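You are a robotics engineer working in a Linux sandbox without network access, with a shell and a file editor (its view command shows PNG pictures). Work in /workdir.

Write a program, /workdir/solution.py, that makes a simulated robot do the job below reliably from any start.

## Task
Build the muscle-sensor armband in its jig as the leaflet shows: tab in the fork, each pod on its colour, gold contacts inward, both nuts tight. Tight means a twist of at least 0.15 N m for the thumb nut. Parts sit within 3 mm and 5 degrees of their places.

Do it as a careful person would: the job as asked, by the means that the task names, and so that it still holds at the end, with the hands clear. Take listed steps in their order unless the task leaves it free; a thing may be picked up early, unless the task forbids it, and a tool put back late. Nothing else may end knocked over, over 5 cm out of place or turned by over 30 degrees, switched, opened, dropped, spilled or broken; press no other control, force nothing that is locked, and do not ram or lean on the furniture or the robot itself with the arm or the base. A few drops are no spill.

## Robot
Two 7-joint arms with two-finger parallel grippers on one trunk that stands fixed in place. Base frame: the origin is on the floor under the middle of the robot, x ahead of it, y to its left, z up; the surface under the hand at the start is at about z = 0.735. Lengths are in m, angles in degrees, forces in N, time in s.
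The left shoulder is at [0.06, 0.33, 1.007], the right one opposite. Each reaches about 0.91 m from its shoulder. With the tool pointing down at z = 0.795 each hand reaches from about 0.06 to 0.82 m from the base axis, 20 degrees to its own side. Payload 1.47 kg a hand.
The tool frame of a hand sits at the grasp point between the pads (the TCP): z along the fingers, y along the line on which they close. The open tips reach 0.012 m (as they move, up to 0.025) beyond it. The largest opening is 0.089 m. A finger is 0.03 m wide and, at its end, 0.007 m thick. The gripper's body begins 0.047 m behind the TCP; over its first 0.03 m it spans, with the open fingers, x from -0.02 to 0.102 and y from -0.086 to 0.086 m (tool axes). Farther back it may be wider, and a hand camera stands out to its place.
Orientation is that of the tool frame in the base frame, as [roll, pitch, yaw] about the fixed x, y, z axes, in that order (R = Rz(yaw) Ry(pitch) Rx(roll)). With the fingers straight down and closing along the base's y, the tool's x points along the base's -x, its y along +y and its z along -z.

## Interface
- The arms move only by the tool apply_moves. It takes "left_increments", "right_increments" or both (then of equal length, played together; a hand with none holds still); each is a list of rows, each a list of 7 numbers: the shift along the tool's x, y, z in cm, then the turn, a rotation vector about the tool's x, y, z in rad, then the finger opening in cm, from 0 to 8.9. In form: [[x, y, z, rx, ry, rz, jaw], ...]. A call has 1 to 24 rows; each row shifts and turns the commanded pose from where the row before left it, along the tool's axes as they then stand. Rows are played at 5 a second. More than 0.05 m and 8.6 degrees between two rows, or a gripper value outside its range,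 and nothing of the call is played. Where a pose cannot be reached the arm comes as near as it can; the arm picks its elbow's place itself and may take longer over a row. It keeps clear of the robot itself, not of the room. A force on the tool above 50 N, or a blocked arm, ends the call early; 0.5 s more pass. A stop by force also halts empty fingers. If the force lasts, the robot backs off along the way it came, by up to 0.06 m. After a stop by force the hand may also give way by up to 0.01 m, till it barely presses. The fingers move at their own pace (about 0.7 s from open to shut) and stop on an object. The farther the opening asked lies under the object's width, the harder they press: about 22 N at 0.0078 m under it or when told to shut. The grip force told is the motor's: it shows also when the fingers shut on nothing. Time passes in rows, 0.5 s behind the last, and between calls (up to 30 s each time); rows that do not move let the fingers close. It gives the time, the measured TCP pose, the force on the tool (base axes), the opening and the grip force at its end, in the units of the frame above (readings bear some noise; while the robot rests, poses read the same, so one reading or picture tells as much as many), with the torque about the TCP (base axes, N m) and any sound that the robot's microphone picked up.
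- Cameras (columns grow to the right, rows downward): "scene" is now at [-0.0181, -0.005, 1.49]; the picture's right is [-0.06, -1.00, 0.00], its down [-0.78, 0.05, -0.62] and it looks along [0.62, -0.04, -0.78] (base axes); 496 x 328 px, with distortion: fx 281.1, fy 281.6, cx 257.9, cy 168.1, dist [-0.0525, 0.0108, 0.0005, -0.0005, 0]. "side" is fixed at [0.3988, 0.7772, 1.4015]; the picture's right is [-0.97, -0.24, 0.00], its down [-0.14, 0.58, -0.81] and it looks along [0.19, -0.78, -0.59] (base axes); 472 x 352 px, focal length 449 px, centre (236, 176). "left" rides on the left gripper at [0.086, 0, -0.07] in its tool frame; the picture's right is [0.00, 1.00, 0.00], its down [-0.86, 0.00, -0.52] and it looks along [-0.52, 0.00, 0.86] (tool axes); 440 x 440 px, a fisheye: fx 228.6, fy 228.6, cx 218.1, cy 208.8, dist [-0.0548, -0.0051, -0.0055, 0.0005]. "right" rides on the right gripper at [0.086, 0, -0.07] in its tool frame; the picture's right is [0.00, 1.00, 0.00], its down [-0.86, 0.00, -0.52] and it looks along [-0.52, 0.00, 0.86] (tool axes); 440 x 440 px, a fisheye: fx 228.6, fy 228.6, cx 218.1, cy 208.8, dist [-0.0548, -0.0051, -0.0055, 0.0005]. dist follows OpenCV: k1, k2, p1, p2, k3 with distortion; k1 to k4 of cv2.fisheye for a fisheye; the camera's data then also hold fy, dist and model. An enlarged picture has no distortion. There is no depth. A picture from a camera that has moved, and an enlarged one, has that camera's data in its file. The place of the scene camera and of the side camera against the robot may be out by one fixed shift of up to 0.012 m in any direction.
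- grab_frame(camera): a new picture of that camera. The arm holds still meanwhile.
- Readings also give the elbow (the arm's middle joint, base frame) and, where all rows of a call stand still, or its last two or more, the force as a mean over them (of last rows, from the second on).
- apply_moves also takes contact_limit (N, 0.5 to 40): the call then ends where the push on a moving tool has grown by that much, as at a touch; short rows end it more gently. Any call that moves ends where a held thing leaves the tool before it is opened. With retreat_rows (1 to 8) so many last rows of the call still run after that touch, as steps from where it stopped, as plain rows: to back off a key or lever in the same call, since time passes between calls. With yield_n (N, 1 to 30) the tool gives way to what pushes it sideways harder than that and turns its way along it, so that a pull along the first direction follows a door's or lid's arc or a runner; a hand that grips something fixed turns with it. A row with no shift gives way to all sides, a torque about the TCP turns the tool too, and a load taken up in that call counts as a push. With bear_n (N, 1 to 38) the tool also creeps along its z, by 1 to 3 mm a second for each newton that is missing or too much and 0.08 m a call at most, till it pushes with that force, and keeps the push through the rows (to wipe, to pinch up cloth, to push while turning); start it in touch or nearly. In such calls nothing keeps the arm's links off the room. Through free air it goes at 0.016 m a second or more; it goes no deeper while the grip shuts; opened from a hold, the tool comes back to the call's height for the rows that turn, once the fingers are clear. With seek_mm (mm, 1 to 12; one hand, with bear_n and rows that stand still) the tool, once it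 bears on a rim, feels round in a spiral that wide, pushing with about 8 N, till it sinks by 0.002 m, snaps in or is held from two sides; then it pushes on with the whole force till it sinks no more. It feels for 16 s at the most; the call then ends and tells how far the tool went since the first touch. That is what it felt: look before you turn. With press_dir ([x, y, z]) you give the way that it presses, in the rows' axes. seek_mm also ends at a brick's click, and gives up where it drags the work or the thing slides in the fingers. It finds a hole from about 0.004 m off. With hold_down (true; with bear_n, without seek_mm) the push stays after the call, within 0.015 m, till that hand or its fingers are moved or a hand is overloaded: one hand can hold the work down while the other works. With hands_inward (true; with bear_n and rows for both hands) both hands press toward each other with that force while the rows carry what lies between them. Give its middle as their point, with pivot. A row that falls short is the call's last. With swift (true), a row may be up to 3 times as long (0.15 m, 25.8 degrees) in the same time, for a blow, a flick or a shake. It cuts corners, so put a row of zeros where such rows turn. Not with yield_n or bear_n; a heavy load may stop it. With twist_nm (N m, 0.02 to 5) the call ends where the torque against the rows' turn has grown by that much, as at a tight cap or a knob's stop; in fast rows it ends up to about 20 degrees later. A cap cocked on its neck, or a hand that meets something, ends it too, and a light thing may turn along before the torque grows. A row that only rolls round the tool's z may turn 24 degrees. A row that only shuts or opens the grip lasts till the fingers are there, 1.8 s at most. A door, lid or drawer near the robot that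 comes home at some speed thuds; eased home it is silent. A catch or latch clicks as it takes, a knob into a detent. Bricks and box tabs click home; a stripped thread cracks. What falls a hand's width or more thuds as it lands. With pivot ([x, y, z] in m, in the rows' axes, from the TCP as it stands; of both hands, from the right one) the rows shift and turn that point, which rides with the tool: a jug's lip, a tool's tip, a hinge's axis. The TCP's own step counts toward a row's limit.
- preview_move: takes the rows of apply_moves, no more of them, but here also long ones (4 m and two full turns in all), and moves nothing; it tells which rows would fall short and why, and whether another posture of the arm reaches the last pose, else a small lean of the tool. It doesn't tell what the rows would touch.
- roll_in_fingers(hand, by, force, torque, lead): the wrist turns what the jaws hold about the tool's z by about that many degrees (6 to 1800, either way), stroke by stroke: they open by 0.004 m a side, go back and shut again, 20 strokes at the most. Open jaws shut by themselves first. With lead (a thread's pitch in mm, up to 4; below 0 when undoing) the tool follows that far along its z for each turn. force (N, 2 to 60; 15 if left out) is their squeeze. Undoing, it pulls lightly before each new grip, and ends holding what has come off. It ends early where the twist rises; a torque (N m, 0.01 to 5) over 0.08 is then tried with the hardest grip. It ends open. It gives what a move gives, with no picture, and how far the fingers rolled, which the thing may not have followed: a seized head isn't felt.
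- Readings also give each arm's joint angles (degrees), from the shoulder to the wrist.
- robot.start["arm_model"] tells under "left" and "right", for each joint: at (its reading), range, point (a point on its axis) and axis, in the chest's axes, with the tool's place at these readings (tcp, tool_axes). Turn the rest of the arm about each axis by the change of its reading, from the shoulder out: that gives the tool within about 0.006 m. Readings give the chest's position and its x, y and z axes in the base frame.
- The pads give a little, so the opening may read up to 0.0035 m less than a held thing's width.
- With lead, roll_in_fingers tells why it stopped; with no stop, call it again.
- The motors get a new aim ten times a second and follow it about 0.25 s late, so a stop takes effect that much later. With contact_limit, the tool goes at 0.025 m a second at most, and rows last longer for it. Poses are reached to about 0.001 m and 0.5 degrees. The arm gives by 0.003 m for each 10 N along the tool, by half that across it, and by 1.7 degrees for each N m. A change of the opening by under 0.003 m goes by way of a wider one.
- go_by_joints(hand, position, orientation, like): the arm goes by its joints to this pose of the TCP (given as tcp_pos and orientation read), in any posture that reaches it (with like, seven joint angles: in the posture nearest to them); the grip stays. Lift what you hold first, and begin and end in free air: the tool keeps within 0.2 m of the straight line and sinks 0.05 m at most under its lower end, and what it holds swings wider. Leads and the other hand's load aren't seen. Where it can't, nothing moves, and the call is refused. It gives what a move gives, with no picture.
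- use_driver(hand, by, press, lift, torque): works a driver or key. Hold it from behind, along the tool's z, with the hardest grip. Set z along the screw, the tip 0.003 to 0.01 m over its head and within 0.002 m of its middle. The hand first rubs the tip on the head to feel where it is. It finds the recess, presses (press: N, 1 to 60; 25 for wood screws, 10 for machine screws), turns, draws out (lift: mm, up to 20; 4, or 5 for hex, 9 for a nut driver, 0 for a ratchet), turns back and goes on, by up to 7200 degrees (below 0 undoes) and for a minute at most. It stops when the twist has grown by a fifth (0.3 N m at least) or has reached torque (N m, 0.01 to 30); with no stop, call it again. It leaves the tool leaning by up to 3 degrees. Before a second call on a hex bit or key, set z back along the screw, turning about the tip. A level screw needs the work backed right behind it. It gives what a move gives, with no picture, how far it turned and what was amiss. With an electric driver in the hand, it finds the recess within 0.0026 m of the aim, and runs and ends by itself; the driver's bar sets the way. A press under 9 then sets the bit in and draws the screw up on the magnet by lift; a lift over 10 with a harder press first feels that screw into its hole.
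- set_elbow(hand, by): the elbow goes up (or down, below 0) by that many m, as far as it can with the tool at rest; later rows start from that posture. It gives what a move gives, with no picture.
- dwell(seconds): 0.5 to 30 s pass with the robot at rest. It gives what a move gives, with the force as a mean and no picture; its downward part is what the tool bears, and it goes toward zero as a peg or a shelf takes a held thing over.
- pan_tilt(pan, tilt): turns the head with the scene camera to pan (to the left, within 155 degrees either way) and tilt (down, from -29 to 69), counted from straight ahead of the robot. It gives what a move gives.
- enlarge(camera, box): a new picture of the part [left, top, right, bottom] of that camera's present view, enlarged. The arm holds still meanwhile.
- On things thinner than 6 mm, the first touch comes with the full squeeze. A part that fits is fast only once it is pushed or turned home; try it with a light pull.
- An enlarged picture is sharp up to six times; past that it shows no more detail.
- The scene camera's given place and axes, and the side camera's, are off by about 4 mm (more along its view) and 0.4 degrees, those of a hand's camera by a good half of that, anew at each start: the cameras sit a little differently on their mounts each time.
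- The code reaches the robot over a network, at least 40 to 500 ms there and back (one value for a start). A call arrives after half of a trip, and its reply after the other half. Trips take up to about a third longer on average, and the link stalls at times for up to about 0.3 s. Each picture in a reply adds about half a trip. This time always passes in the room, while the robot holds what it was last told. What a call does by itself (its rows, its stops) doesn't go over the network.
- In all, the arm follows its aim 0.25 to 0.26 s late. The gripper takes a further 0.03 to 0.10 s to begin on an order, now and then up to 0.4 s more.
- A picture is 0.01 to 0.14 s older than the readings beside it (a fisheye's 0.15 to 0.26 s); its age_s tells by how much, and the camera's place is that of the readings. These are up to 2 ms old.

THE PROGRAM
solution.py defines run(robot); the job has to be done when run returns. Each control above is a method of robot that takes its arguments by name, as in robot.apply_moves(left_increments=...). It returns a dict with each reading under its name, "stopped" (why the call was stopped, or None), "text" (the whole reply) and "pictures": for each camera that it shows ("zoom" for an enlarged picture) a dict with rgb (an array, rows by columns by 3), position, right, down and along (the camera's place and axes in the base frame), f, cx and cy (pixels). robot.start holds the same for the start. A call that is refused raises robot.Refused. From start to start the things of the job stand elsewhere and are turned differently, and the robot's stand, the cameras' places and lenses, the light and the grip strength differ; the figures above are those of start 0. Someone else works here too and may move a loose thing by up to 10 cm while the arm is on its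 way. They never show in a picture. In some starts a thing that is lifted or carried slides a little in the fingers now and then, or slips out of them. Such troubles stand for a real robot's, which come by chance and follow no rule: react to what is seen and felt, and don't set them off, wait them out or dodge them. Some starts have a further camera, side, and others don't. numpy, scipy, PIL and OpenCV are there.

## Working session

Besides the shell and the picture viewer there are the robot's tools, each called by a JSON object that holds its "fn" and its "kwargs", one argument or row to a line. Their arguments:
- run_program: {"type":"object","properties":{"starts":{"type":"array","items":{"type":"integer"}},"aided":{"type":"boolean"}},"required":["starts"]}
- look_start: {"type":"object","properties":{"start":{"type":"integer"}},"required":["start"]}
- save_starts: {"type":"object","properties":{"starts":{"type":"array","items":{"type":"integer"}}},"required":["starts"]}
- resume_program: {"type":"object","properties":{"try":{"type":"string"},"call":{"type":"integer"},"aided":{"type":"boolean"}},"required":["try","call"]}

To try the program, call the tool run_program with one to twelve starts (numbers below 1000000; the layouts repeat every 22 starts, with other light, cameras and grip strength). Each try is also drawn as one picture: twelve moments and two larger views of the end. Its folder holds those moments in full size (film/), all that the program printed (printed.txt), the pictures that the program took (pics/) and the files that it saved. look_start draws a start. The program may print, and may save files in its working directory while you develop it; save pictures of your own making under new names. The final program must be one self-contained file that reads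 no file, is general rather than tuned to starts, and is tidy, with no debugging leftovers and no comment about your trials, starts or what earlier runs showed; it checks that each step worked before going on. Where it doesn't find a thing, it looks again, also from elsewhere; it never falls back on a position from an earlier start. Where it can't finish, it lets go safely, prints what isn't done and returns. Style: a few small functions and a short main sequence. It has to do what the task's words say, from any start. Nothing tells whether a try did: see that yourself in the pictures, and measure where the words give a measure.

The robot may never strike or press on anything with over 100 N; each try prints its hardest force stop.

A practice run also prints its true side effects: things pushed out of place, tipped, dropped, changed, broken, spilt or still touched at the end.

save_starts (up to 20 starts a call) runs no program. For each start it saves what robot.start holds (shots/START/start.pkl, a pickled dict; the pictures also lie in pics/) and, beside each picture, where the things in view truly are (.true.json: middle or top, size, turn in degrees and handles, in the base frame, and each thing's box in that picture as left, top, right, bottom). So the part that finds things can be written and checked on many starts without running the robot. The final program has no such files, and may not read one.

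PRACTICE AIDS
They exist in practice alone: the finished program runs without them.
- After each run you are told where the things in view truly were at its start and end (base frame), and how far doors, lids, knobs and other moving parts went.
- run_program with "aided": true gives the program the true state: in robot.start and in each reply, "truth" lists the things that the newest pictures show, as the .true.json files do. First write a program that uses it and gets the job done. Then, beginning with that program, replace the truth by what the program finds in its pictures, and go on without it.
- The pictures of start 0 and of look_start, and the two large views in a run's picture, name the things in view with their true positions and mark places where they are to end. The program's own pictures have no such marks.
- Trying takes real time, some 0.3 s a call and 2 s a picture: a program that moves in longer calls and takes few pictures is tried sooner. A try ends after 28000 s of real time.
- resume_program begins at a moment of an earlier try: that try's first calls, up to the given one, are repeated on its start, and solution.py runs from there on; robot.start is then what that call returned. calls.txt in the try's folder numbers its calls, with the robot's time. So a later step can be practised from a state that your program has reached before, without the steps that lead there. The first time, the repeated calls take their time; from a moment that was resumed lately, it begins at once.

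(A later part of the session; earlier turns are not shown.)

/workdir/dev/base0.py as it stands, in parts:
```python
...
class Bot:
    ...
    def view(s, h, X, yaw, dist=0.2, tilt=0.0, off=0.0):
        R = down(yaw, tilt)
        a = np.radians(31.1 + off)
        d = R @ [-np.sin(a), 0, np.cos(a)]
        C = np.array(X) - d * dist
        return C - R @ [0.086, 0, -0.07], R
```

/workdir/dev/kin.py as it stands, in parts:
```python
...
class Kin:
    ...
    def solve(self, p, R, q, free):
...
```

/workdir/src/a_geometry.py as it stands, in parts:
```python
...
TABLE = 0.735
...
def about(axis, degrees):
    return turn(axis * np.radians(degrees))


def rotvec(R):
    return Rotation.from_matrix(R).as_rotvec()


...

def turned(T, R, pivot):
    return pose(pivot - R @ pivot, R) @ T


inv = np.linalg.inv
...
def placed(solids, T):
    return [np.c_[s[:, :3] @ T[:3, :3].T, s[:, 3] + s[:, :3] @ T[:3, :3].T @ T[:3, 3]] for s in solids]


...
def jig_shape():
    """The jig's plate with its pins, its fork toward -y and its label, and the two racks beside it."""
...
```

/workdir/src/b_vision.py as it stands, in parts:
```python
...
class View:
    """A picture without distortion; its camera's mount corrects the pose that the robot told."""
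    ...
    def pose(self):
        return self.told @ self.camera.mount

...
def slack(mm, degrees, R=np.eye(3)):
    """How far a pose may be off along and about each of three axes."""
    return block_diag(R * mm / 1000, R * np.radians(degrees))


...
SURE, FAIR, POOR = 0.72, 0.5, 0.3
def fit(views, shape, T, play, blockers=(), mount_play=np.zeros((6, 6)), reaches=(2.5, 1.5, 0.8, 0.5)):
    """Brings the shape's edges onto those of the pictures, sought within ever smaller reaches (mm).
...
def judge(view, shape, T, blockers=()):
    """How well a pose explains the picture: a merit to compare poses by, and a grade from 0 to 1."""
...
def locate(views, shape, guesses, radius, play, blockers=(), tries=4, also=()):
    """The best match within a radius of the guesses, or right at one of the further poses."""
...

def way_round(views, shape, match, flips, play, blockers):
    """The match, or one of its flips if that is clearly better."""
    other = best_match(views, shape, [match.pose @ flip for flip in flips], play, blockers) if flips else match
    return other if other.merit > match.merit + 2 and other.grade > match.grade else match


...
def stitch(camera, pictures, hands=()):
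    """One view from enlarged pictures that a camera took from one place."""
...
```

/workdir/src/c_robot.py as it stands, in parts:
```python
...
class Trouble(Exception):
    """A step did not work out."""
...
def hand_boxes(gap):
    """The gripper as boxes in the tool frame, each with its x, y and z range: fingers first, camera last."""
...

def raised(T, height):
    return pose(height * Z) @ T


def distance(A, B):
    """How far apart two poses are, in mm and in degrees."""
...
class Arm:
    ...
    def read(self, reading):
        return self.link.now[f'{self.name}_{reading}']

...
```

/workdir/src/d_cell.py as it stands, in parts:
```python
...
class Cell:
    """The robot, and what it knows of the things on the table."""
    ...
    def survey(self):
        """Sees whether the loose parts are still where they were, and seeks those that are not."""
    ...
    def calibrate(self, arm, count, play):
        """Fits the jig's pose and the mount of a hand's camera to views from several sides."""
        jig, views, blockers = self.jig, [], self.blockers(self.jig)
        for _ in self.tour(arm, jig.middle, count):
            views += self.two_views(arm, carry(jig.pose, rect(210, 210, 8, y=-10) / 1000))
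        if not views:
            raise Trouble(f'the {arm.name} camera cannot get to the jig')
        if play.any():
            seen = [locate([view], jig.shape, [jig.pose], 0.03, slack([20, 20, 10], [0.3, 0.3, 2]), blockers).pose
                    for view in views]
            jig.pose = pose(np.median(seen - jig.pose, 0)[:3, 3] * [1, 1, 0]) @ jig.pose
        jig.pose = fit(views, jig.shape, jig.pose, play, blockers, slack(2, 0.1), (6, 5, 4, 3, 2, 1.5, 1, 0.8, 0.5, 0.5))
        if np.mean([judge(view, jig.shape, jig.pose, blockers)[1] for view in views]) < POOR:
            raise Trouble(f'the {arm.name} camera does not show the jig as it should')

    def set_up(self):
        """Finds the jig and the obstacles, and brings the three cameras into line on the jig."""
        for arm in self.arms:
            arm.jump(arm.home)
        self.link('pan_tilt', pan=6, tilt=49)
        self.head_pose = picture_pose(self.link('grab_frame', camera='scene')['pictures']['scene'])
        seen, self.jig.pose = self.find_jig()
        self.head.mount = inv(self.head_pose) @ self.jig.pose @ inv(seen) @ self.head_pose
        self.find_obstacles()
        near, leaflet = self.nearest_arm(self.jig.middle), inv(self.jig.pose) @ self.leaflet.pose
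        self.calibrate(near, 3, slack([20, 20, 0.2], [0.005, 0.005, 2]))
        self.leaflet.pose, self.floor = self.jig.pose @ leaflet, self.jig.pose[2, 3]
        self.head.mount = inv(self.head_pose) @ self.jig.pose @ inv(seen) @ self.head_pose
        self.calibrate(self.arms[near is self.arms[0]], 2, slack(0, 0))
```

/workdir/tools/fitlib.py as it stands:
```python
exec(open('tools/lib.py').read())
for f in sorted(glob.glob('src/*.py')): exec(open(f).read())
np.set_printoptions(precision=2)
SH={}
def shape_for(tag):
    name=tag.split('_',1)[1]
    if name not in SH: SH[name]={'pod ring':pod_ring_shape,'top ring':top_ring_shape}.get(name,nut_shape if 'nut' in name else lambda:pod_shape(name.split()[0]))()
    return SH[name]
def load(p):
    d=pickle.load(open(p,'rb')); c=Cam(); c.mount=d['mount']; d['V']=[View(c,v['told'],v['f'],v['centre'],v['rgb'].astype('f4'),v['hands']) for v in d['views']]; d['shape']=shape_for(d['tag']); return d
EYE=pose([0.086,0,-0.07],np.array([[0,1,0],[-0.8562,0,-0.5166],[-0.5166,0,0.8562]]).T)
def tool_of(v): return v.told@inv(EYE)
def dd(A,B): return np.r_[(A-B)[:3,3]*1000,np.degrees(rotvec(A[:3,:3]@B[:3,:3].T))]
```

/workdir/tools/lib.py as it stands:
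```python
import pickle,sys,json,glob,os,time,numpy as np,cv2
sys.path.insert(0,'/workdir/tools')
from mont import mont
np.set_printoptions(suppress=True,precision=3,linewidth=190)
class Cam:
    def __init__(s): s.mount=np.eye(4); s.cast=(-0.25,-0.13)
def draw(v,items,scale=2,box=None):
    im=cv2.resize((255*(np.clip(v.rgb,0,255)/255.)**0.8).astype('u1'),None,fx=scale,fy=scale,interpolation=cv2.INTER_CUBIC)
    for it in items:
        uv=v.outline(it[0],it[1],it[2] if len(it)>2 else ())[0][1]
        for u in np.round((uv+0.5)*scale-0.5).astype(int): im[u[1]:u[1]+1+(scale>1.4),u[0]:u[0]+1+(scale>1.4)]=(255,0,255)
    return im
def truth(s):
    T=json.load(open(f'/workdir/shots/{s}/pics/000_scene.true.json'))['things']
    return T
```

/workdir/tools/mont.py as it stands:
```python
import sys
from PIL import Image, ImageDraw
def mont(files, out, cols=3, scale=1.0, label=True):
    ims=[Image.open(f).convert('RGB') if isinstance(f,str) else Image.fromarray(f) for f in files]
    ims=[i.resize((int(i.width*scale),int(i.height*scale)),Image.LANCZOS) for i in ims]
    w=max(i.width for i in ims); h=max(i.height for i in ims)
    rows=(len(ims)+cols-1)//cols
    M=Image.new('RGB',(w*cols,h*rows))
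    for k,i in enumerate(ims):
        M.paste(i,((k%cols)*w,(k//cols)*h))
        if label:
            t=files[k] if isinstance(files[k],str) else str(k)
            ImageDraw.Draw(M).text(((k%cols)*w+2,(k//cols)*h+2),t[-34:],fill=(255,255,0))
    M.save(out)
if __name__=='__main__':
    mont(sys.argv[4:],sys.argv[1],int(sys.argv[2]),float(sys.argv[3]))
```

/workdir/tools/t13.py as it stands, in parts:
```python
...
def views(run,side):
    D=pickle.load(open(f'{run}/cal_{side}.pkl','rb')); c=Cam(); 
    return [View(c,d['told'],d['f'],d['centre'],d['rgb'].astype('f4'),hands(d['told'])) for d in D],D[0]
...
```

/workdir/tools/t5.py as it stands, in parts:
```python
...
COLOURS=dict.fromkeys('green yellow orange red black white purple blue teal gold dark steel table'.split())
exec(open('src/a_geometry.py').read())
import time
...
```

View /workdir/v/m.png

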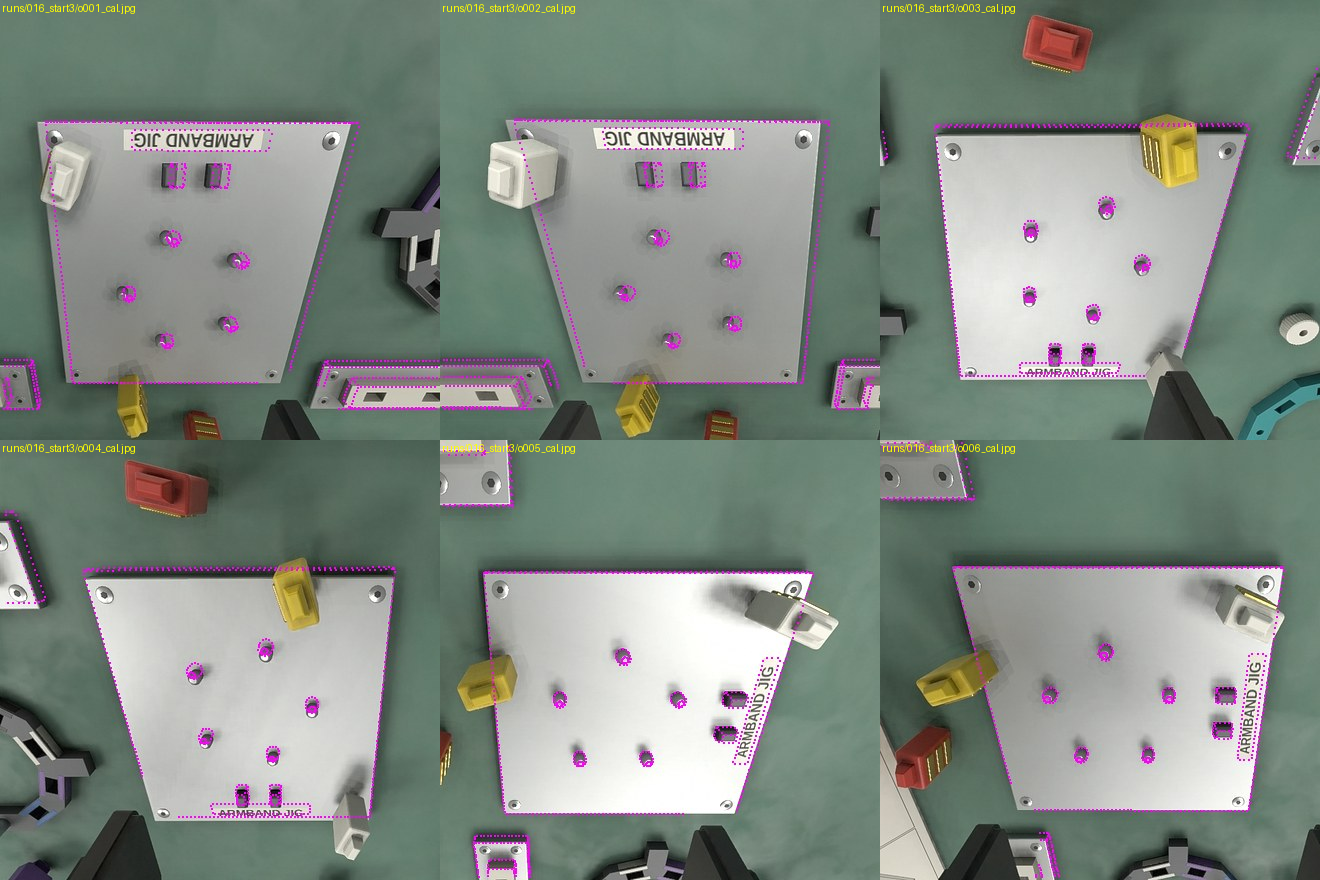

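```bash
cd /workdir; python3 - <<'EOF'
p='src/d_cell.py'; s=open(p).read()
a=s.index("        if play.any():\n"); b=s.index("    def set_up(self):")
s=s[:a]+'''        jig.pose = align(views, jig.shape, jig.pose, play, blockers)
        if np.mean([judge(view, jig.shape, jig.pose, blockers)[1] for view in views]) < POOR:
            raise Trouble(f'the {arm.name} camera does not show the jig as it should')

'''+s[b:]
open(p,'w').write(s)
p='src/b_vision.py'; s=open(p).read()
s=s.replace('''def way_round(''','''def align(views, shape, T, play, blockers):
    """Fits a shape's pose and the mount of the camera to its views from several sides."""
    camera, shift, step = views[0].camera, play[:3, :3], np.zeros(6)
    seen = [locate([view], shape, [T], 0.03, slack([20, 20, 10], [0.3, 0.3, 2]), blockers).pose for view in views]
    off = np.concatenate([(P - T)[:3, 3] for P in seen]) * 1000
    J = np.concatenate([np.c_[1000 * shift, -3 * view.pose[:3, :3]] for view in views])
    for width in (50, 10, 5, 2, 2):
        weight = 1 / (1 + ((J @ step - off) / width) ** 2)
        step = np.linalg.solve(J.T @ (J * weight[:, None]) + np.eye(6), J.T @ (weight * off))
    camera.mount = camera.mount @ pose(0.003 * step[3:])
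    return fit(views, shape, pose(shift @ step[:3]) @ T, play, blockers, slack(2, 0.1), (3, 2, 2, 1.5, 1, 0.8, 0.5, 0.5))


def way_round(''')
open(p,'w').write(s)
EOF
cat > tools/t25.py <<'EOF'
exec(open('tools/fitlib.py').read())
JS=jig_shape(); rng=np.random.default_rng(1)
for run in sys.argv[1:]:
    J=None
    for side in ('left','right'):
        d=pickle.load(open(f'{run}/cal_{side}.pkl','rb'))
        if side=='left' and len(d)<6: print('skip',run); break
        for trial in range(2 if side=='left' else 1):
            c=Cam(); V=[]
            for v in d:
                g=0.089; normals=np.r_[-np.eye(3),np.eye(3)]
                hands=placed([np.c_[normals,np.r_[-b[:,0],b[:,1]]] for b in hand_boxes(g)[:-2]],v['told']@inv(EYE))
                V.append(View(c,v['told'],v['f'],v['centre'],v['rgb'].astype('f4'),hands))
            t=time.time()
            if side=='left':
                J0=pose([*(d[0]['J'][:2,3]+rng.normal(0,0.006,2)),TABLE],d[0]['J'][:3,:3]@about(Z,rng.normal(0,0.3)))
                J=align(V,JS,J0,slack([20,20,0.2],[0.005,0.005,2]),())
            else: align(V,JS,J,slack(0,0),())
            m=c.mount
            print(run,side,J[:3,3]*1000,'%.2f'%np.degrees(np.arctan2(J[1,0],J[0,0])),'mount',m[:3,3]*1000,np.degrees(rotvec(m[:3,:3])),'old',d[0]['mount'][:3,3]*1000,np.array([judge(v,JS,J)[1] for v in V]),'%.0fs'%(time.time()-t),flush=True)
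EOF
export OMP_NUM_THREADS=1; ls runs/*/cal_left.pkl; python3 tools/t25.py runs/016_start3 runs/016_start1 runs/013_start3 > v/a.txt 2>&1 & python3 tools/t25.py runs/013_start1 runs/013_start2 runs/013_start4 > v/b.txt 2>&1; wait; cat v/a.txt v/b.txt
```

```text
runs/007_start0/cal_left.pkl
runs/009_start1/cal_left.pkl
runs/009_start2/cal_left.pkl
runs/009_start3/cal_left.pkl
runs/009_start4/cal_left.pkl
runs/011_start1/cal_left.pkl
runs/011_start2/cal_left.pkl
runs/011_start3/cal_left.pkl
runs/011_start4/cal_left.pkl
runs/012_start1/cal_left.pkl
runs/012_start4/cal_left.pkl
runs/013_start1/cal_left.pkl
runs/013_start2/cal_left.pkl
runs/013_start3/cal_left.pkl
runs/013_start4/cal_left.pkl
runs/016_start1/cal_left.pkl
runs/016_start3/cal_left.pkl
runs/016_start3 left [655.62 101.1  735.  ] -89.93 mount [ 3.31 -2.37 -1.38] [-0.08 -0.12 -0.01] old [ 1.32 -0.31 -0.38] [0.84 0.76 0.5  0.47 0.61 0.66] 13s
runs/016_start3 left [655.62 101.1  735.01] -89.93 mount [ 3.32 -2.37 -1.38] [-0.08 -0.12 -0.01] old [ 1.32 -0.31 -0.38] [0.84 0.76 0.5  0.46 0.61 0.66] 12s
runs/016_start3 right [655.62 101.1  735.01] -89.93 mount [-0.68  2.24 -2.93] [ 0.11  0.02 -0.2 ] old [ 2.8   1.37 -3.03] [0.49 0.66 0.69 0.64] 8s
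runs/016_start1 left [705.09 100.4  735.14] -89.87 mount [-0.8  -3.05 -0.04] [-0.14  0.12 -0.04] old [-0.8  -2.99 -0.04] [0.68 0.69 0.44 0.44 0.69 0.68] 12s
runs/016_start1 left [705.09 100.4  735.15] -89.87 mount [-0.8  -3.05 -0.04] [-0.14  0.11 -0.04] old [-0.8  -2.99 -0.04] [0.68 0.69 0.44 0.44 0.69 0.68] 13s
runs/016_start1 right [705.09 100.4  735.15] -89.87 mount [-1.51  1.5  -1.59] [-0.18  0.13  0.03] old [-0.5   2.12 -8.32] [0.45 0.44 0.34 0.36] 8s
runs/013_start3 left [655.69 101.1  735.  ] -89.95 mount [ 3.23 -2.27 -1.28] [-0.04 -0.12  0.  ] old [ 3.17 -2.25 -1.28] [0.73 0.65 0.49 0.44 0.57 0.57] 12s
runs/013_start3 left [655.69 101.1  735.  ] -89.96 mount [ 3.23 -2.28 -1.28] [-0.04 -0.12  0.  ] old [ 3.17 -2.25 -1.28] [0.73 0.65 0.48 0.44 0.57 0.57] 13s
runs/013_start3 right [655.69 101.1  735.  ] -89.96 mount [-0.78  0.49 -3.  ] [-0.13  0.02  0.06] old [-0.84  0.75 -3.13] [0.54 0.58 0.57 0.6 ] 9s
runs/013_start1 left [705.24 100.36 735.2 ] -90.01 mount [-0.07 -2.09 -0.06] [ 0.05 -0.    0.04] old [-0.07 -2.07 -0.06] [0.65 0.71 0.57 0.54 0.57 0.56] 13s
runs/013_start1 left [705.24 100.36 735.19] -90.01 mount [-0.07 -2.08 -0.05] [ 0.05 -0.    0.04] old [-0.07 -2.07 -0.06] [0.65 0.71 0.57 0.54 0.57 0.56] 13s
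runs/013_start1 right [705.24 100.36 735.19] -90.01 mount [-0.69 -0.66 -2.13] [-0.08 -0.04  0.11] old [-0.72  1.69 -7.6 ] [0.43 0.48 0.31 0.33] 8s
runs/013_start2 left [655.08 200.22 735.  ] -89.97 mount [-2.07  0.72  0.31] [ 0.05 -0.08  0.03] old [-2.21 -1.22 -0.04] [0.7  0.59 0.5  0.48 0.55 0.54] 12s
runs/013_start2 left [654.21 199.94 735.01] -90.07 mount [-2.25 -1.24 -0.04] [-0.19  0.05  0.06] old [-2.21 -1.22 -0.04] [0.67 0.68 0.47 0.46 0.47 0.59] 12s
runs/013_start2 right [654.21 199.94 735.01] -90.07 mount [ 0.16 -0.5  -1.67] [-0.14 -0.25 -0.02] old [ 0.2  -0.48 -1.66] [0.57 0.56 0.38 0.44] 9s
runs/013_start4 left [655.95  99.94 735.02] -89.88 mount [ 2.09 -0.25  2.96] [ 0.04  0.05 -0.09] old [ 2.03 -0.24  2.94] [0.69 0.69 0.42 0.43 0.57 0.56] 12s
runs/013_start4 left [655.95  99.94 735.02] -89.88 mount [ 2.09 -0.25  2.96] [ 0.04  0.05 -0.09] old [ 2.03 -0.24  2.94] [0.69 0.69 0.42 0.43 0.57 0.56] 13s
runs/013_start4 right [655.95  99.94 735.02] -89.88 mount [ 1.56  2.15 -0.93] [ 0.01  0.25 -0.09] old [ 1.48  2.12 -0.94] [0.53 0.54 0.6  0.59] 9s
```

```bash
cd /workdir; python3 - <<'EOF'
import json
for s in (1,2,3,4):
    T=json.load(open(f'shots/{s}/pics/000_scene.true.json'))
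    print(s,[k for k in T if k!='things'],[ (t['name'],t.get('centre')) for t in T['things'] if t['name'] not in('sensor pod','thumb nut')])
print(json.dumps(T)[:1500])
EOF
grep -h "truly, at the end" -r runs/013_start4/*.txt | head -2; ls runs/013_start4/pics | head -5
```

```text
1 ['time_s'] [('pod ring', [0.66, 0.335, 0.768]), ('top ring', [0.723, -0.279, 0.74])]
2 ['time_s'] [('pod ring', [0.595, 0.452, 0.768]), ('top ring', [0.461, 0.123, 0.74])]
3 ['time_s'] [('pod ring', [0.609, 0.295, 0.768]), ('top ring', [0.496, -0.122, 0.74]), ('headphones', [0.905, -0.44, 0.772]), ('insulating tape', [0.955, -0.3, 0.744])]
4 ['time_s'] [('pod ring', [0.623, 0.282, 0.768]), ('top ring', [0.641, -0.061, 0.74])]
{"time_s": 0.0, "things": [{"name": "pod ring", "centre": [0.623, 0.282, 0.768], "size": [0.124, 0.146, 0.065], "yaw": -69.0, "tilt": 0, "foot_top_z": [0.735, 0.8], "box": [171, 158, 204, 186]}, {"name": "top ring", "centre": [0.641, -0.061, 0.74], "size": [0.124, 0.13, 0.01], "yaw": -153.0, "tilt": 0, "foot_top_z": [0.735, 0.745], "box": [253, 156, 283, 179]}, {"name": "sensor pod", "centre": [0.766, 0.001, 0.762], "size": [0.026, 0.017, 0.054], "yaw": -124.0, "tilt": 0, "foot_top_z": [0.735, 0.789], "box": [250, 139, 256, 149]}, {"name": "sensor pod", "centre": [0.632, -0.291, 0.762], "size": [0.026, 0.017, 0.054], "yaw": -75.0, "tilt": 0, "foot_top_z": [0.735, 0.789], "box": [317, 159, 324, 169]}, {"name": "sensor pod", "centre": [0.561, 0.069, 0.77], "size": [0.026, 0.017, 0.054], "yaw": -147.0, "tilt": 0, "foot_top_z": [0.743, 0.797], "box": [233, 173, 239, 183]}, {"name": "sensor pod", "centre": [0.704, 0.494, 0.762], "size": [0.026, 0.017, 0.054], "yaw": -147.0, "tilt": 0, "foot_top_z": [0.735, 0.789], "box": [140, 151, 148, 161]}, {"name": "sensor pod", "centre":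 [0.472, -0.255, 0.762], "size": [0.026, 0.017, 0.054], "yaw": 42.0, "tilt": 0, "foot_top_z": [0.735, 0.789], "box": [316, 190, 324, 201]}, {"name": "sensor pod", "centre": [0.5, 0.203, 0.762], "size": [0.026, 0.017, 0.054], "yaw": -113.0, "tilt": 0, "foot_top_z": [0.735, 0.789], "box": [197, 187, 206, 196]}, {"name": "sensor pod", "centre": [0.691, 0.103, 0.77], "size": [0.026, 0.017, 0.054], "yaw": 126.0, "t
000_left.json
000_left.png
000_right.json
000_right.png
000_scene.json
```

```bash
cd /workdir; python3 - <<'EOF'
p='src/b_vision.py'; s=open(p).read()
s=s.replace("""    seen = [locate([view], shape, [T], 0.03, slack([20, 20, 10], [0.3, 0.3, 2]), blockers).pose for view in views]
""","""    guesses = [raised(T, height) for height in (-0.007, 0, 0.007)]
    seen = [locate([view], shape, guesses, 0.025, slack([20, 20, 10], [0.2, 0.2, 1]), blockers).pose for view in views]
""")
open(p,'w').write(s)
p='src/c_robot.py'; s=open(p).read()
s=s.replace('''def raised(T, height):
    return pose(height * Z) @ T


''','')
open(p,'w').write(s)
p='src/a_geometry.py'; s=open(p).read()
s=s.replace('''def turned(T, R, pivot):''','''def raised(T, height):
    return pose(height * Z) @ T


def turned(T, R, pivot):''')
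open(p,'w').write(s)
EOF
sed -i "s/np.array(\[judge(v,JS,J)\[1\] for v in V\])/np.array([judge(v,JS,J)[1] for v in V]),'m%.0f'%sum(judge(v,JS,J)[0] for v in V)/" tools/t25.py
export OMP_NUM_THREADS=1; python3 tools/t25.py runs/016_start3 runs/016_start1 runs/013_start3 > v/a.txt 2>&1 & python3 tools/t25.py runs/013_start1 runs/013_start2 runs/013_start4 > v/b.txt 2>&1; wait; cat v/a.txt v/b.txt
```

```text
runs/016_start3 left [655.62 101.1  735.01] -89.92 mount [ 3.31 -2.38 -1.38] [-0.08 -0.12 -0.01] old [ 1.32 -0.31 -0.38] [0.84 0.76 0.5  0.47 0.61 0.66] m12419 17s
runs/016_start3 left [655.62 101.1  735.01] -89.92 mount [ 3.31 -2.38 -1.38] [-0.08 -0.12 -0.01] old [ 1.32 -0.31 -0.38] [0.84 0.76 0.5  0.47 0.61 0.66] m12421 17s
runs/016_start3 right [655.62 101.1  735.01] -89.92 mount [-0.69  2.25 -2.93] [ 0.11  0.02 -0.2 ] old [ 2.8   1.37 -3.03] [0.49 0.66 0.69 0.64] m9386 12s
runs/016_start1 left [705.09 100.4  735.15] -89.87 mount [-0.8  -3.04 -0.04] [-0.14  0.12 -0.04] old [-0.8  -2.99 -0.04] [0.68 0.69 0.44 0.44 0.69 0.68] m12807 16s
runs/016_start1 left [705.09 100.4  735.14] -89.87 mount [-0.8  -3.05 -0.04] [-0.14  0.12 -0.04] old [-0.8  -2.99 -0.04] [0.68 0.69 0.44 0.44 0.69 0.68] m12807 16s
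runs/016_start1 right [705.09 100.4  735.14] -89.87 mount [-0.54  2.1  -8.34] [0.07 0.07 0.04] old [-0.5   2.12 -8.32] [0.64 0.66 0.43 0.59] m8596 11s
runs/013_start3 left [655.69 101.1  735.  ] -89.95 mount [ 3.23 -2.27 -1.29] [-0.04 -0.12  0.  ] old [ 3.17 -2.25 -1.28] [0.73 0.65 0.48 0.44 0.57 0.57] m11033 17s
runs/013_start3 left [655.69 101.1  735.  ] -89.95 mount [ 3.23 -2.27 -1.28] [-0.04 -0.12  0.  ] old [ 3.17 -2.25 -1.28] [0.73 0.65 0.49 0.44 0.57 0.57] m11037 17s
runs/013_start3 right [655.69 101.1  735.  ] -89.95 mount [-0.85  0.79 -3.15] [-0.07  0.04  0.07] old [-0.84  0.75 -3.13] [0.53 0.57 0.58 0.61] m6949 10s
runs/013_start1 left [705.24 100.36 735.2 ] -90.01 mount [-0.07 -2.09 -0.06] [ 0.05 -0.    0.04] old [-0.07 -2.07 -0.06] [0.65 0.71 0.57 0.54 0.57 0.56] m11773 17s
runs/013_start1 left [705.24 100.36 735.2 ] -90.01 mount [-0.07 -2.09 -0.06] [ 0.05 -0.    0.04] old [-0.07 -2.07 -0.06] [0.65 0.71 0.57 0.54 0.57 0.56] m11772 17s
runs/013_start1 right [705.24 100.36 735.2 ] -90.01 mount [-0.07  2.39 -8.44] [ 0.08 -0.05  0.11] old [-0.72  1.69 -7.6 ] [0.66 0.67 0.38 0.45] m7466 12s
runs/013_start2 left [655.08 200.22 735.  ] -89.97 mount [-2.07  0.72  0.31] [ 0.05 -0.08  0.03] old [-2.21 -1.22 -0.04] [0.7  0.59 0.5  0.48 0.55 0.54] m10642 16s
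runs/013_start2 left [655.08 200.22 735.  ] -89.97 mount [-2.07  0.72  0.31] [ 0.05 -0.08  0.03] old [-2.21 -1.22 -0.04] [0.7  0.59 0.5  0.48 0.55 0.54] m10642 16s
runs/013_start2 right [655.08 200.22 735.  ] -89.97 mount [-0.14  2.01 -0.94] [ 0.39 -0.2  -0.02] old [ 0.2  -0.48 -1.66] [0.64 0.59 0.38 0.47] m6339 11s
runs/013_start4 left [655.95  99.94 735.01] -89.88 mount [ 2.09 -0.25  2.96] [ 0.04  0.05 -0.09] old [ 2.03 -0.24  2.94] [0.69 0.69 0.42 0.43 0.57 0.56] m10242 17s
runs/013_start4 left [655.95  99.94 735.01] -89.88 mount [ 2.09 -0.25  2.96] [ 0.04  0.05 -0.09] old [ 2.03 -0.24  2.94] [0.69 0.69 0.42 0.43 0.57 0.56] m10242 17s
runs/013_start4 right [655.95  99.94 735.01] -89.88 mount [ 1.57  2.14 -0.93] [ 0.01  0.24 -0.09] old [ 1.48  2.12 -0.94] [0.53 0.54 0.6  0.59] m6209 10s
```

```bash
cd /workdir; cat > tools/t26.py <<'EOF'
# first survey on saved tiles: time, grades, errors
exec(open('tools/lib.py').read())
for f in sorted(glob.glob('src/*.py')): exec(open(f).read())
PREP=pickle.load(open('v/prep.pkl','rb'))
names='red orange yellow green blue purple white black'.split()
class Robot:
    Refused=ValueError
    def __init__(s,start): s.start=start
def setup(s):
    cell=Cell(Robot(pickle.load(open(f'shots/{s}/start.pkl','rb')))); P=PREP[s]; J=P['J']; L=P['L']
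    d=pickle.load(open(f'runs/006_start{s}/tiles.pkl','rb')); v=stitch(cell.head,d['tiles']); cell.head.mount=P['mount']; cell.overview=v
    if s==1:
        J2=pose([0.704,0.1,TABLE],J[:3,:3]); L=J2@inv(J)@L; cell.head.mount=inv(v.told)@J2@inv(J)@v.pose; J=J2
    cell.jig.pose=J; cell.leaflet.pose=L@pose(-0.004*Y); cell.look_over_table=lambda:v
    return cell
_loc=locate; N=[0]; H=[]
def locate(*a,**k):
    N[0]+=1; r=_loc(*a,**k); H.append(r.grade); return r
_search=Cell.search
def search(self,view,part):
    t=time.time(); N[0]=0; H.clear(); _search(self,view,part); part.stat='%2d %4.1fs %s'%(N[0],time.time()-t,' '.join('%.2f'%g for g in H[:14]))
Cell.search=search
if __name__=='__main__':
  for s in map(int,sys.argv[1:]):
    cell=setup(s); t0=time.time(); cell.survey(); T=truth(s); by={p.name:p for p in cell.parts}
    tr={c+' pod':[t] for c,t in zip(names,[t for t in T if t['name']=='sensor pod'])}
    for n in('first nut','second nut'): tr[n]=[t for t in T if t['name']=='thumb nut']
    for n in('pod ring','top ring'): tr[n]=[t for t in T if t['name']==n]
    print('start',s,'%.0fs'%(time.time()-t0))
    for p in cell.parts:
        e=min(np.linalg.norm(p.middle-t['centre']) for t in tr[p.name])*1000 if p.pose is not None else -1
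        print('  %-11s g%.2f err %5.1f %s %s'%(p.name,p.grade,e,'BAD' if e>12 or e<0 else '   ',p.stat),flush=True)
EOF
export OMP_NUM_THREADS=1; timeout 500 python3 tools/t26.py 0 2 5 7 9 > v/a.txt 2>&1 & timeout 500 python3 tools/t26.py 3 6 8 10 > v/b.txt 2>&1; wait; cat v/a.txt v/b.txt
```

```text
start 0 29s
  pod ring    g0.87 err   7.0      2  5.3s 0.14 0.87
  green pod   g0.74 err   0.4      2  2.3s 0.48 0.74
  yellow pod  g0.87 err  11.0      2  2.7s 0.36 0.87
  orange pod  g0.90 err   1.1      1  1.3s 0.90
  red pod     g0.94 err   1.0      1  1.5s 0.94
  black pod   g0.85 err   1.2      2  3.2s 0.30 0.85
  white pod   g0.83 err   0.8      3  4.8s 0.50 0.48 0.83
  purple pod  g0.76 err   1.2      1  1.6s 0.76
  blue pod    g0.75 err   1.6      1  1.8s 0.75
  top ring    g0.97 err   0.3      1  1.0s 0.97
  first nut   g0.85 err   0.4      1  1.1s 0.85
  second nut  g0.87 err   0.4      2  2.2s 0.54 0.87
start 2 86s
  pod ring    g0.79 err   8.5      1  2.8s 0.79
  green pod   g0.69 err   0.6      7  9.2s 0.69 0.43 0.43 0.42 0.40 0.40 0.69
  yellow pod  g0.80 err   1.5      1  1.6s 0.80
  orange pod  g0.87 err   1.2      1  1.4s 0.87
  red pod     g0.71 err   1.3      3  4.7s 0.71 0.01 0.71
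  black pod   g0.89 err   1.2      4  6.5s 0.31 0.60 0.32 0.89
  white pod   g0.67 err   0.7     30 46.3s 0.28 0.38 0.24 0.25 0.50 0.67 0.00 0.23 0.48 0.50 0.36 0.46 0.49 0.36
  purple pod  g0.68 err   1.5      4  6.4s 0.68 0.23 0.68 0.68
  blue pod    g0.75 err   0.9      3  4.3s 0.37 0.38 0.75
  top ring    g0.92 err   0.7      1  1.2s 0.92
  first nut   g0.88 err   0.4      1  0.9s 0.88
  second nut  g0.89 err   0.4      1  1.1s 0.89
start 5 84s
  pod ring    g0.85 err   8.4      1  2.9s 0.85
  green pod   g0.75 err   0.5      2  3.0s 0.46 0.75
  yellow pod  g0.82 err   1.0      1  1.5s 0.82
  orange pod  g0.77 err   0.6      1  1.5s 0.77
  red pod     g0.79 err   0.9      1  1.4s 0.79
  black pod   g0.66 err 621.0 BAD 25 37.1s 0.27 0.66 0.37 0.65 0.64 0.39 0.42 0.52 0.50 0.52 0.38 0.66 0.40 0.29
  white pod   g0.74 err   0.3     18 25.6s 0.48 0.31 0.47 0.46 0.50 0.60 0.27 0.48 0.56 0.22 0.41 0.22 0.35 0.44
  purple pod  g0.67 err   0.8      4  6.1s 0.67 0.04 0.67 0.66
  blue pod    g0.74 err   0.4      2  2.5s 0.37 0.74
  top ring    g0.95 err   0.8      1  1.0s 0.95
  first nut   g0.88 err   0.2      1  0.6s 0.88
  second nut  g0.88 err   0.1      2  1.3s 0.59 0.88
start 7 96s
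  pod ring    g0.83 err   8.1      1  2.3s 0.83
  green pod   g0.80 err   0.6      2  2.7s 0.49 0.80
  yellow pod  g0.83 err   1.7      5  6.9s 0.37 0.37 0.35 0.36 0.83
  orange pod  g0.91 err   1.0      1  1.4s 0.91
  red pod     g0.88 err   1.2      1  1.3s 0.88
  black pod   g0.72 err   1.2     16 21.7s 0.30 0.32 0.35 0.38 0.27 0.33 0.38 0.45 0.72 0.34 0.27 0.32 0.32 0.58
  white pod   g0.54 err 601.0 BAD 32 49.3s 0.52 0.46 0.30 0.29 0.51 0.41 0.54 0.65 0.64 0.45 0.41 0.39 0.44 0.65
  purple pod  g0.66 err   1.2      3  4.6s 0.66 0.32 0.66
  blue pod    g0.73 err  12.1 BAD  1  1.7s 0.73
  top ring    g0.89 err   0.4      1  1.2s 0.89
  first nut   g0.88 err   0.4      1  0.9s 0.88
  second nut  g0.90 err   0.4      2  1.9s 0.55 0.90
start 9 44s
  pod ring    g0.83 err   7.6      4 11.1s 0.22 0.29 0.13 0.83
  green pod   g0.73 err   0.5      2  2.6s 0.46 0.73
  yellow pod  g0.89 err   1.5      1  1.5s 0.89
  orange pod  g0.75 err  14.9 BAD  3  4.7s 0.62 0.32 0.75
  red pod     g0.74 err   1.2      1  1.6s 0.74
  black pod   g0.78 err   1.7      6  9.6s 0.29 0.31 0.31 0.28 0.32 0.78
  white pod   g0.85 err   1.4      3  4.4s 0.51 0.46 0.85
  purple pod  g0.92 err   0.6      1  1.4s 0.92
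  blue pod    g0.90 err   1.7      1  1.5s 0.90
  top ring    g0.90 err   0.6      1  0.9s 0.90
  first nut   g0.91 err   0.2      2  1.7s 0.49 0.91
  second nut  g0.90 err   0.2      3  2.6s 0.49 0.58 0.90
start 3 97s
  pod ring    g0.85 err   7.5      1  2.9s 0.85
  green pod   g0.80 err   0.8      2  2.5s 0.44 0.80
  yellow pod  g0.69 err  11.2     21 29.3s 0.36 0.32 0.36 0.69 0.37 0.68 0.37 0.36 0.41 0.35 0.36 0.42 0.37 0.40
  orange pod  g0.79 err   1.2      1  1.5s 0.79
  red pod     g0.63 err   0.9      3  4.3s 0.63 0.05 0.63
  black pod   g0.76 err   1.3      3  4.4s 0.29 0.60 0.76
  white pod   g0.71 err   1.4     29 44.7s 0.47 0.26 0.50 0.46 0.46 0.47 0.61 0.43 0.46 0.20 0.42 0.45 0.42 0.33
  purple pod  g0.79 err   0.9      1  1.7s 0.79
  blue pod    g0.86 err   1.0      1  1.7s 0.86
  top ring    g0.92 err   0.2      1  1.1s 0.92
  first nut   g0.91 err   0.2      2  1.9s 0.51 0.91
  second nut  g0.88 err   0.2      2  1.6s 0.51 0.88
start 6 72s
  pod ring    g0.86 err   7.9      1  3.0s 0.86
  green pod   g0.73 err   0.9      2  2.8s 0.43 0.73
  yellow pod  g0.82 err   1.4      1  1.4s 0.82
  orange pod  g0.83 err   1.7      1  1.4s 0.83
  red pod     g0.86 err   1.0      1  1.4s 0.86
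  black pod   g0.87 err   1.5      3  4.6s 0.31 0.62 0.87
  white pod   g0.71 err  12.7 BAD 31 49.3s 0.50 0.29 0.28 0.47 0.45 0.47 0.27 0.61 0.32 0.71 0.56 0.38 0.69 0.50
  purple pod  g0.74 err   0.4      1  1.6s 0.74
  blue pod    g0.84 err   1.4      2  3.1s 0.38 0.84
  top ring    g0.97 err   0.4      1  1.1s 0.97
  first nut   g0.92 err   0.2      1  1.0s 0.92
  second nut  g0.93 err   0.2      1  1.1s 0.93
start 8 87s
  pod ring    g0.86 err   7.6      1  2.4s 0.86
  green pod   g0.87 err   0.6      1  1.4s 0.87
  yellow pod  g0.86 err   1.8      1  1.4s 0.86
  orange pod  g0.69 err   0.9      3  4.6s 0.68 0.69 0.06
  red pod     g0.87 err   0.9      1  1.4s 0.87
  black pod   g0.85 err   1.0      3  4.6s 0.28 0.59 0.85
  white pod   g0.65 err   1.3     31 44.9s 0.47 0.26 0.21 0.32 0.47 0.45 0.40 0.54 0.46 0.30 0.68 0.41 0.31 0.65
  purple pod  g0.91 err   1.4      1  1.6s 0.91
  blue pod    g0.64 err   0.9     16 21.4s 0.32 0.35 0.63 0.44 0.49 0.25 0.32 0.35 0.49 0.43 0.49 0.43 0.31 0.64
  top ring    g0.97 err   0.5      1  1.1s 0.97
  first nut   g0.85 err   0.7      1  0.9s 0.85
  second nut  g0.83 err   0.8      1  1.0s 0.83
start 10 48s
  pod ring    g0.85 err   8.3      1  2.9s 0.85
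  green pod   g0.79 err   0.9      2  2.9s 0.44 0.79
  yellow pod  g0.77 err   1.4      1  1.5s 0.77
  orange pod  g0.88 err   0.2      1  1.7s 0.88
  red pod     g0.92 err   1.5      1  1.6s 0.92
  black pod   g0.74 err   0.4      9 12.9s 0.27 0.58 0.42 0.60 0.41 0.45 0.35 0.37 0.74
  white pod   g0.76 err   1.0     10 15.0s 0.47 0.23 0.51 0.47 0.52 0.52 0.27 0.32 0.53 0.76
  purple pod  g0.75 err   1.5      1  1.6s 0.75
  blue pod    g0.85 err   1.4      2  3.4s 0.38 0.85
  top ring    g0.93 err   0.3      1  1.0s 0.93
  first nut   g0.86 err   0.5      2  1.9s 0.54 0.86
  second nut  g0.86 err   0.5      2  2.0s 0.54 0.86
```

```bash
cd /workdir; sed -i "s/d\['V'\]=\[View(c,v\['told'\],v\['f'\],v\['centre'\],v\['rgb'\].astype('f4'),v\['hands'\])/c.cast=d.get('cast',c.cast); d['V']=[View(c,v['told'],v['f'],v['centre'],v['rgb'].astype('f4'),v['hands'])/" tools/fitlib.py; cat tools/t24.py; python3 tools/mont.py v/m.png 2 1.0 runs/016_start3/o012_*.jpg runs/016_start3/o015_*.jpg runs/016_start3/o024_*.jpg  runs/016_start3/o035_*.jpg runs/016_start3/o047_*.jpg runs/016_start3/o054_*.jpg
```

```text
exec(open('tools/fitlib.py').read())
ims=[]
for p in sys.argv[2:]:
    d=load(p); sh=d['shape']; t=time.time()
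    if not d['tag'].startswith('inspect'): continue
    m=recognise(d['V'],sh,d['guesses'][:1],d['guesses'],d['blockers'])
    e=dd(m.pose,d['T']); e[:3]=1000*(carry(m.pose,sh.middle)-carry(d['T'],sh.middle))
    print(p[9:],d['tag'],'g %.2f m %.0f'%(m.grade,m.merit),'share',np.array([v.outline(sh,m.pose,d['blockers'])[2] for v in d['V']]),'tbl',d['V'][0].table[3],'tilt %.0f'%angle(m.pose[:3,2],Z),e.round(1),'%.0fs'%(time.time()-t),'<<<' if np.abs(e).max()>3 else '',flush=True)
    if sys.argv[1]=='1': ims+=[draw(v,[(sh,m.pose,d['blockers'])],1) for v in d['V']]
if ims: mont(ims,'v/a.jpg',6,0.7,False)
```

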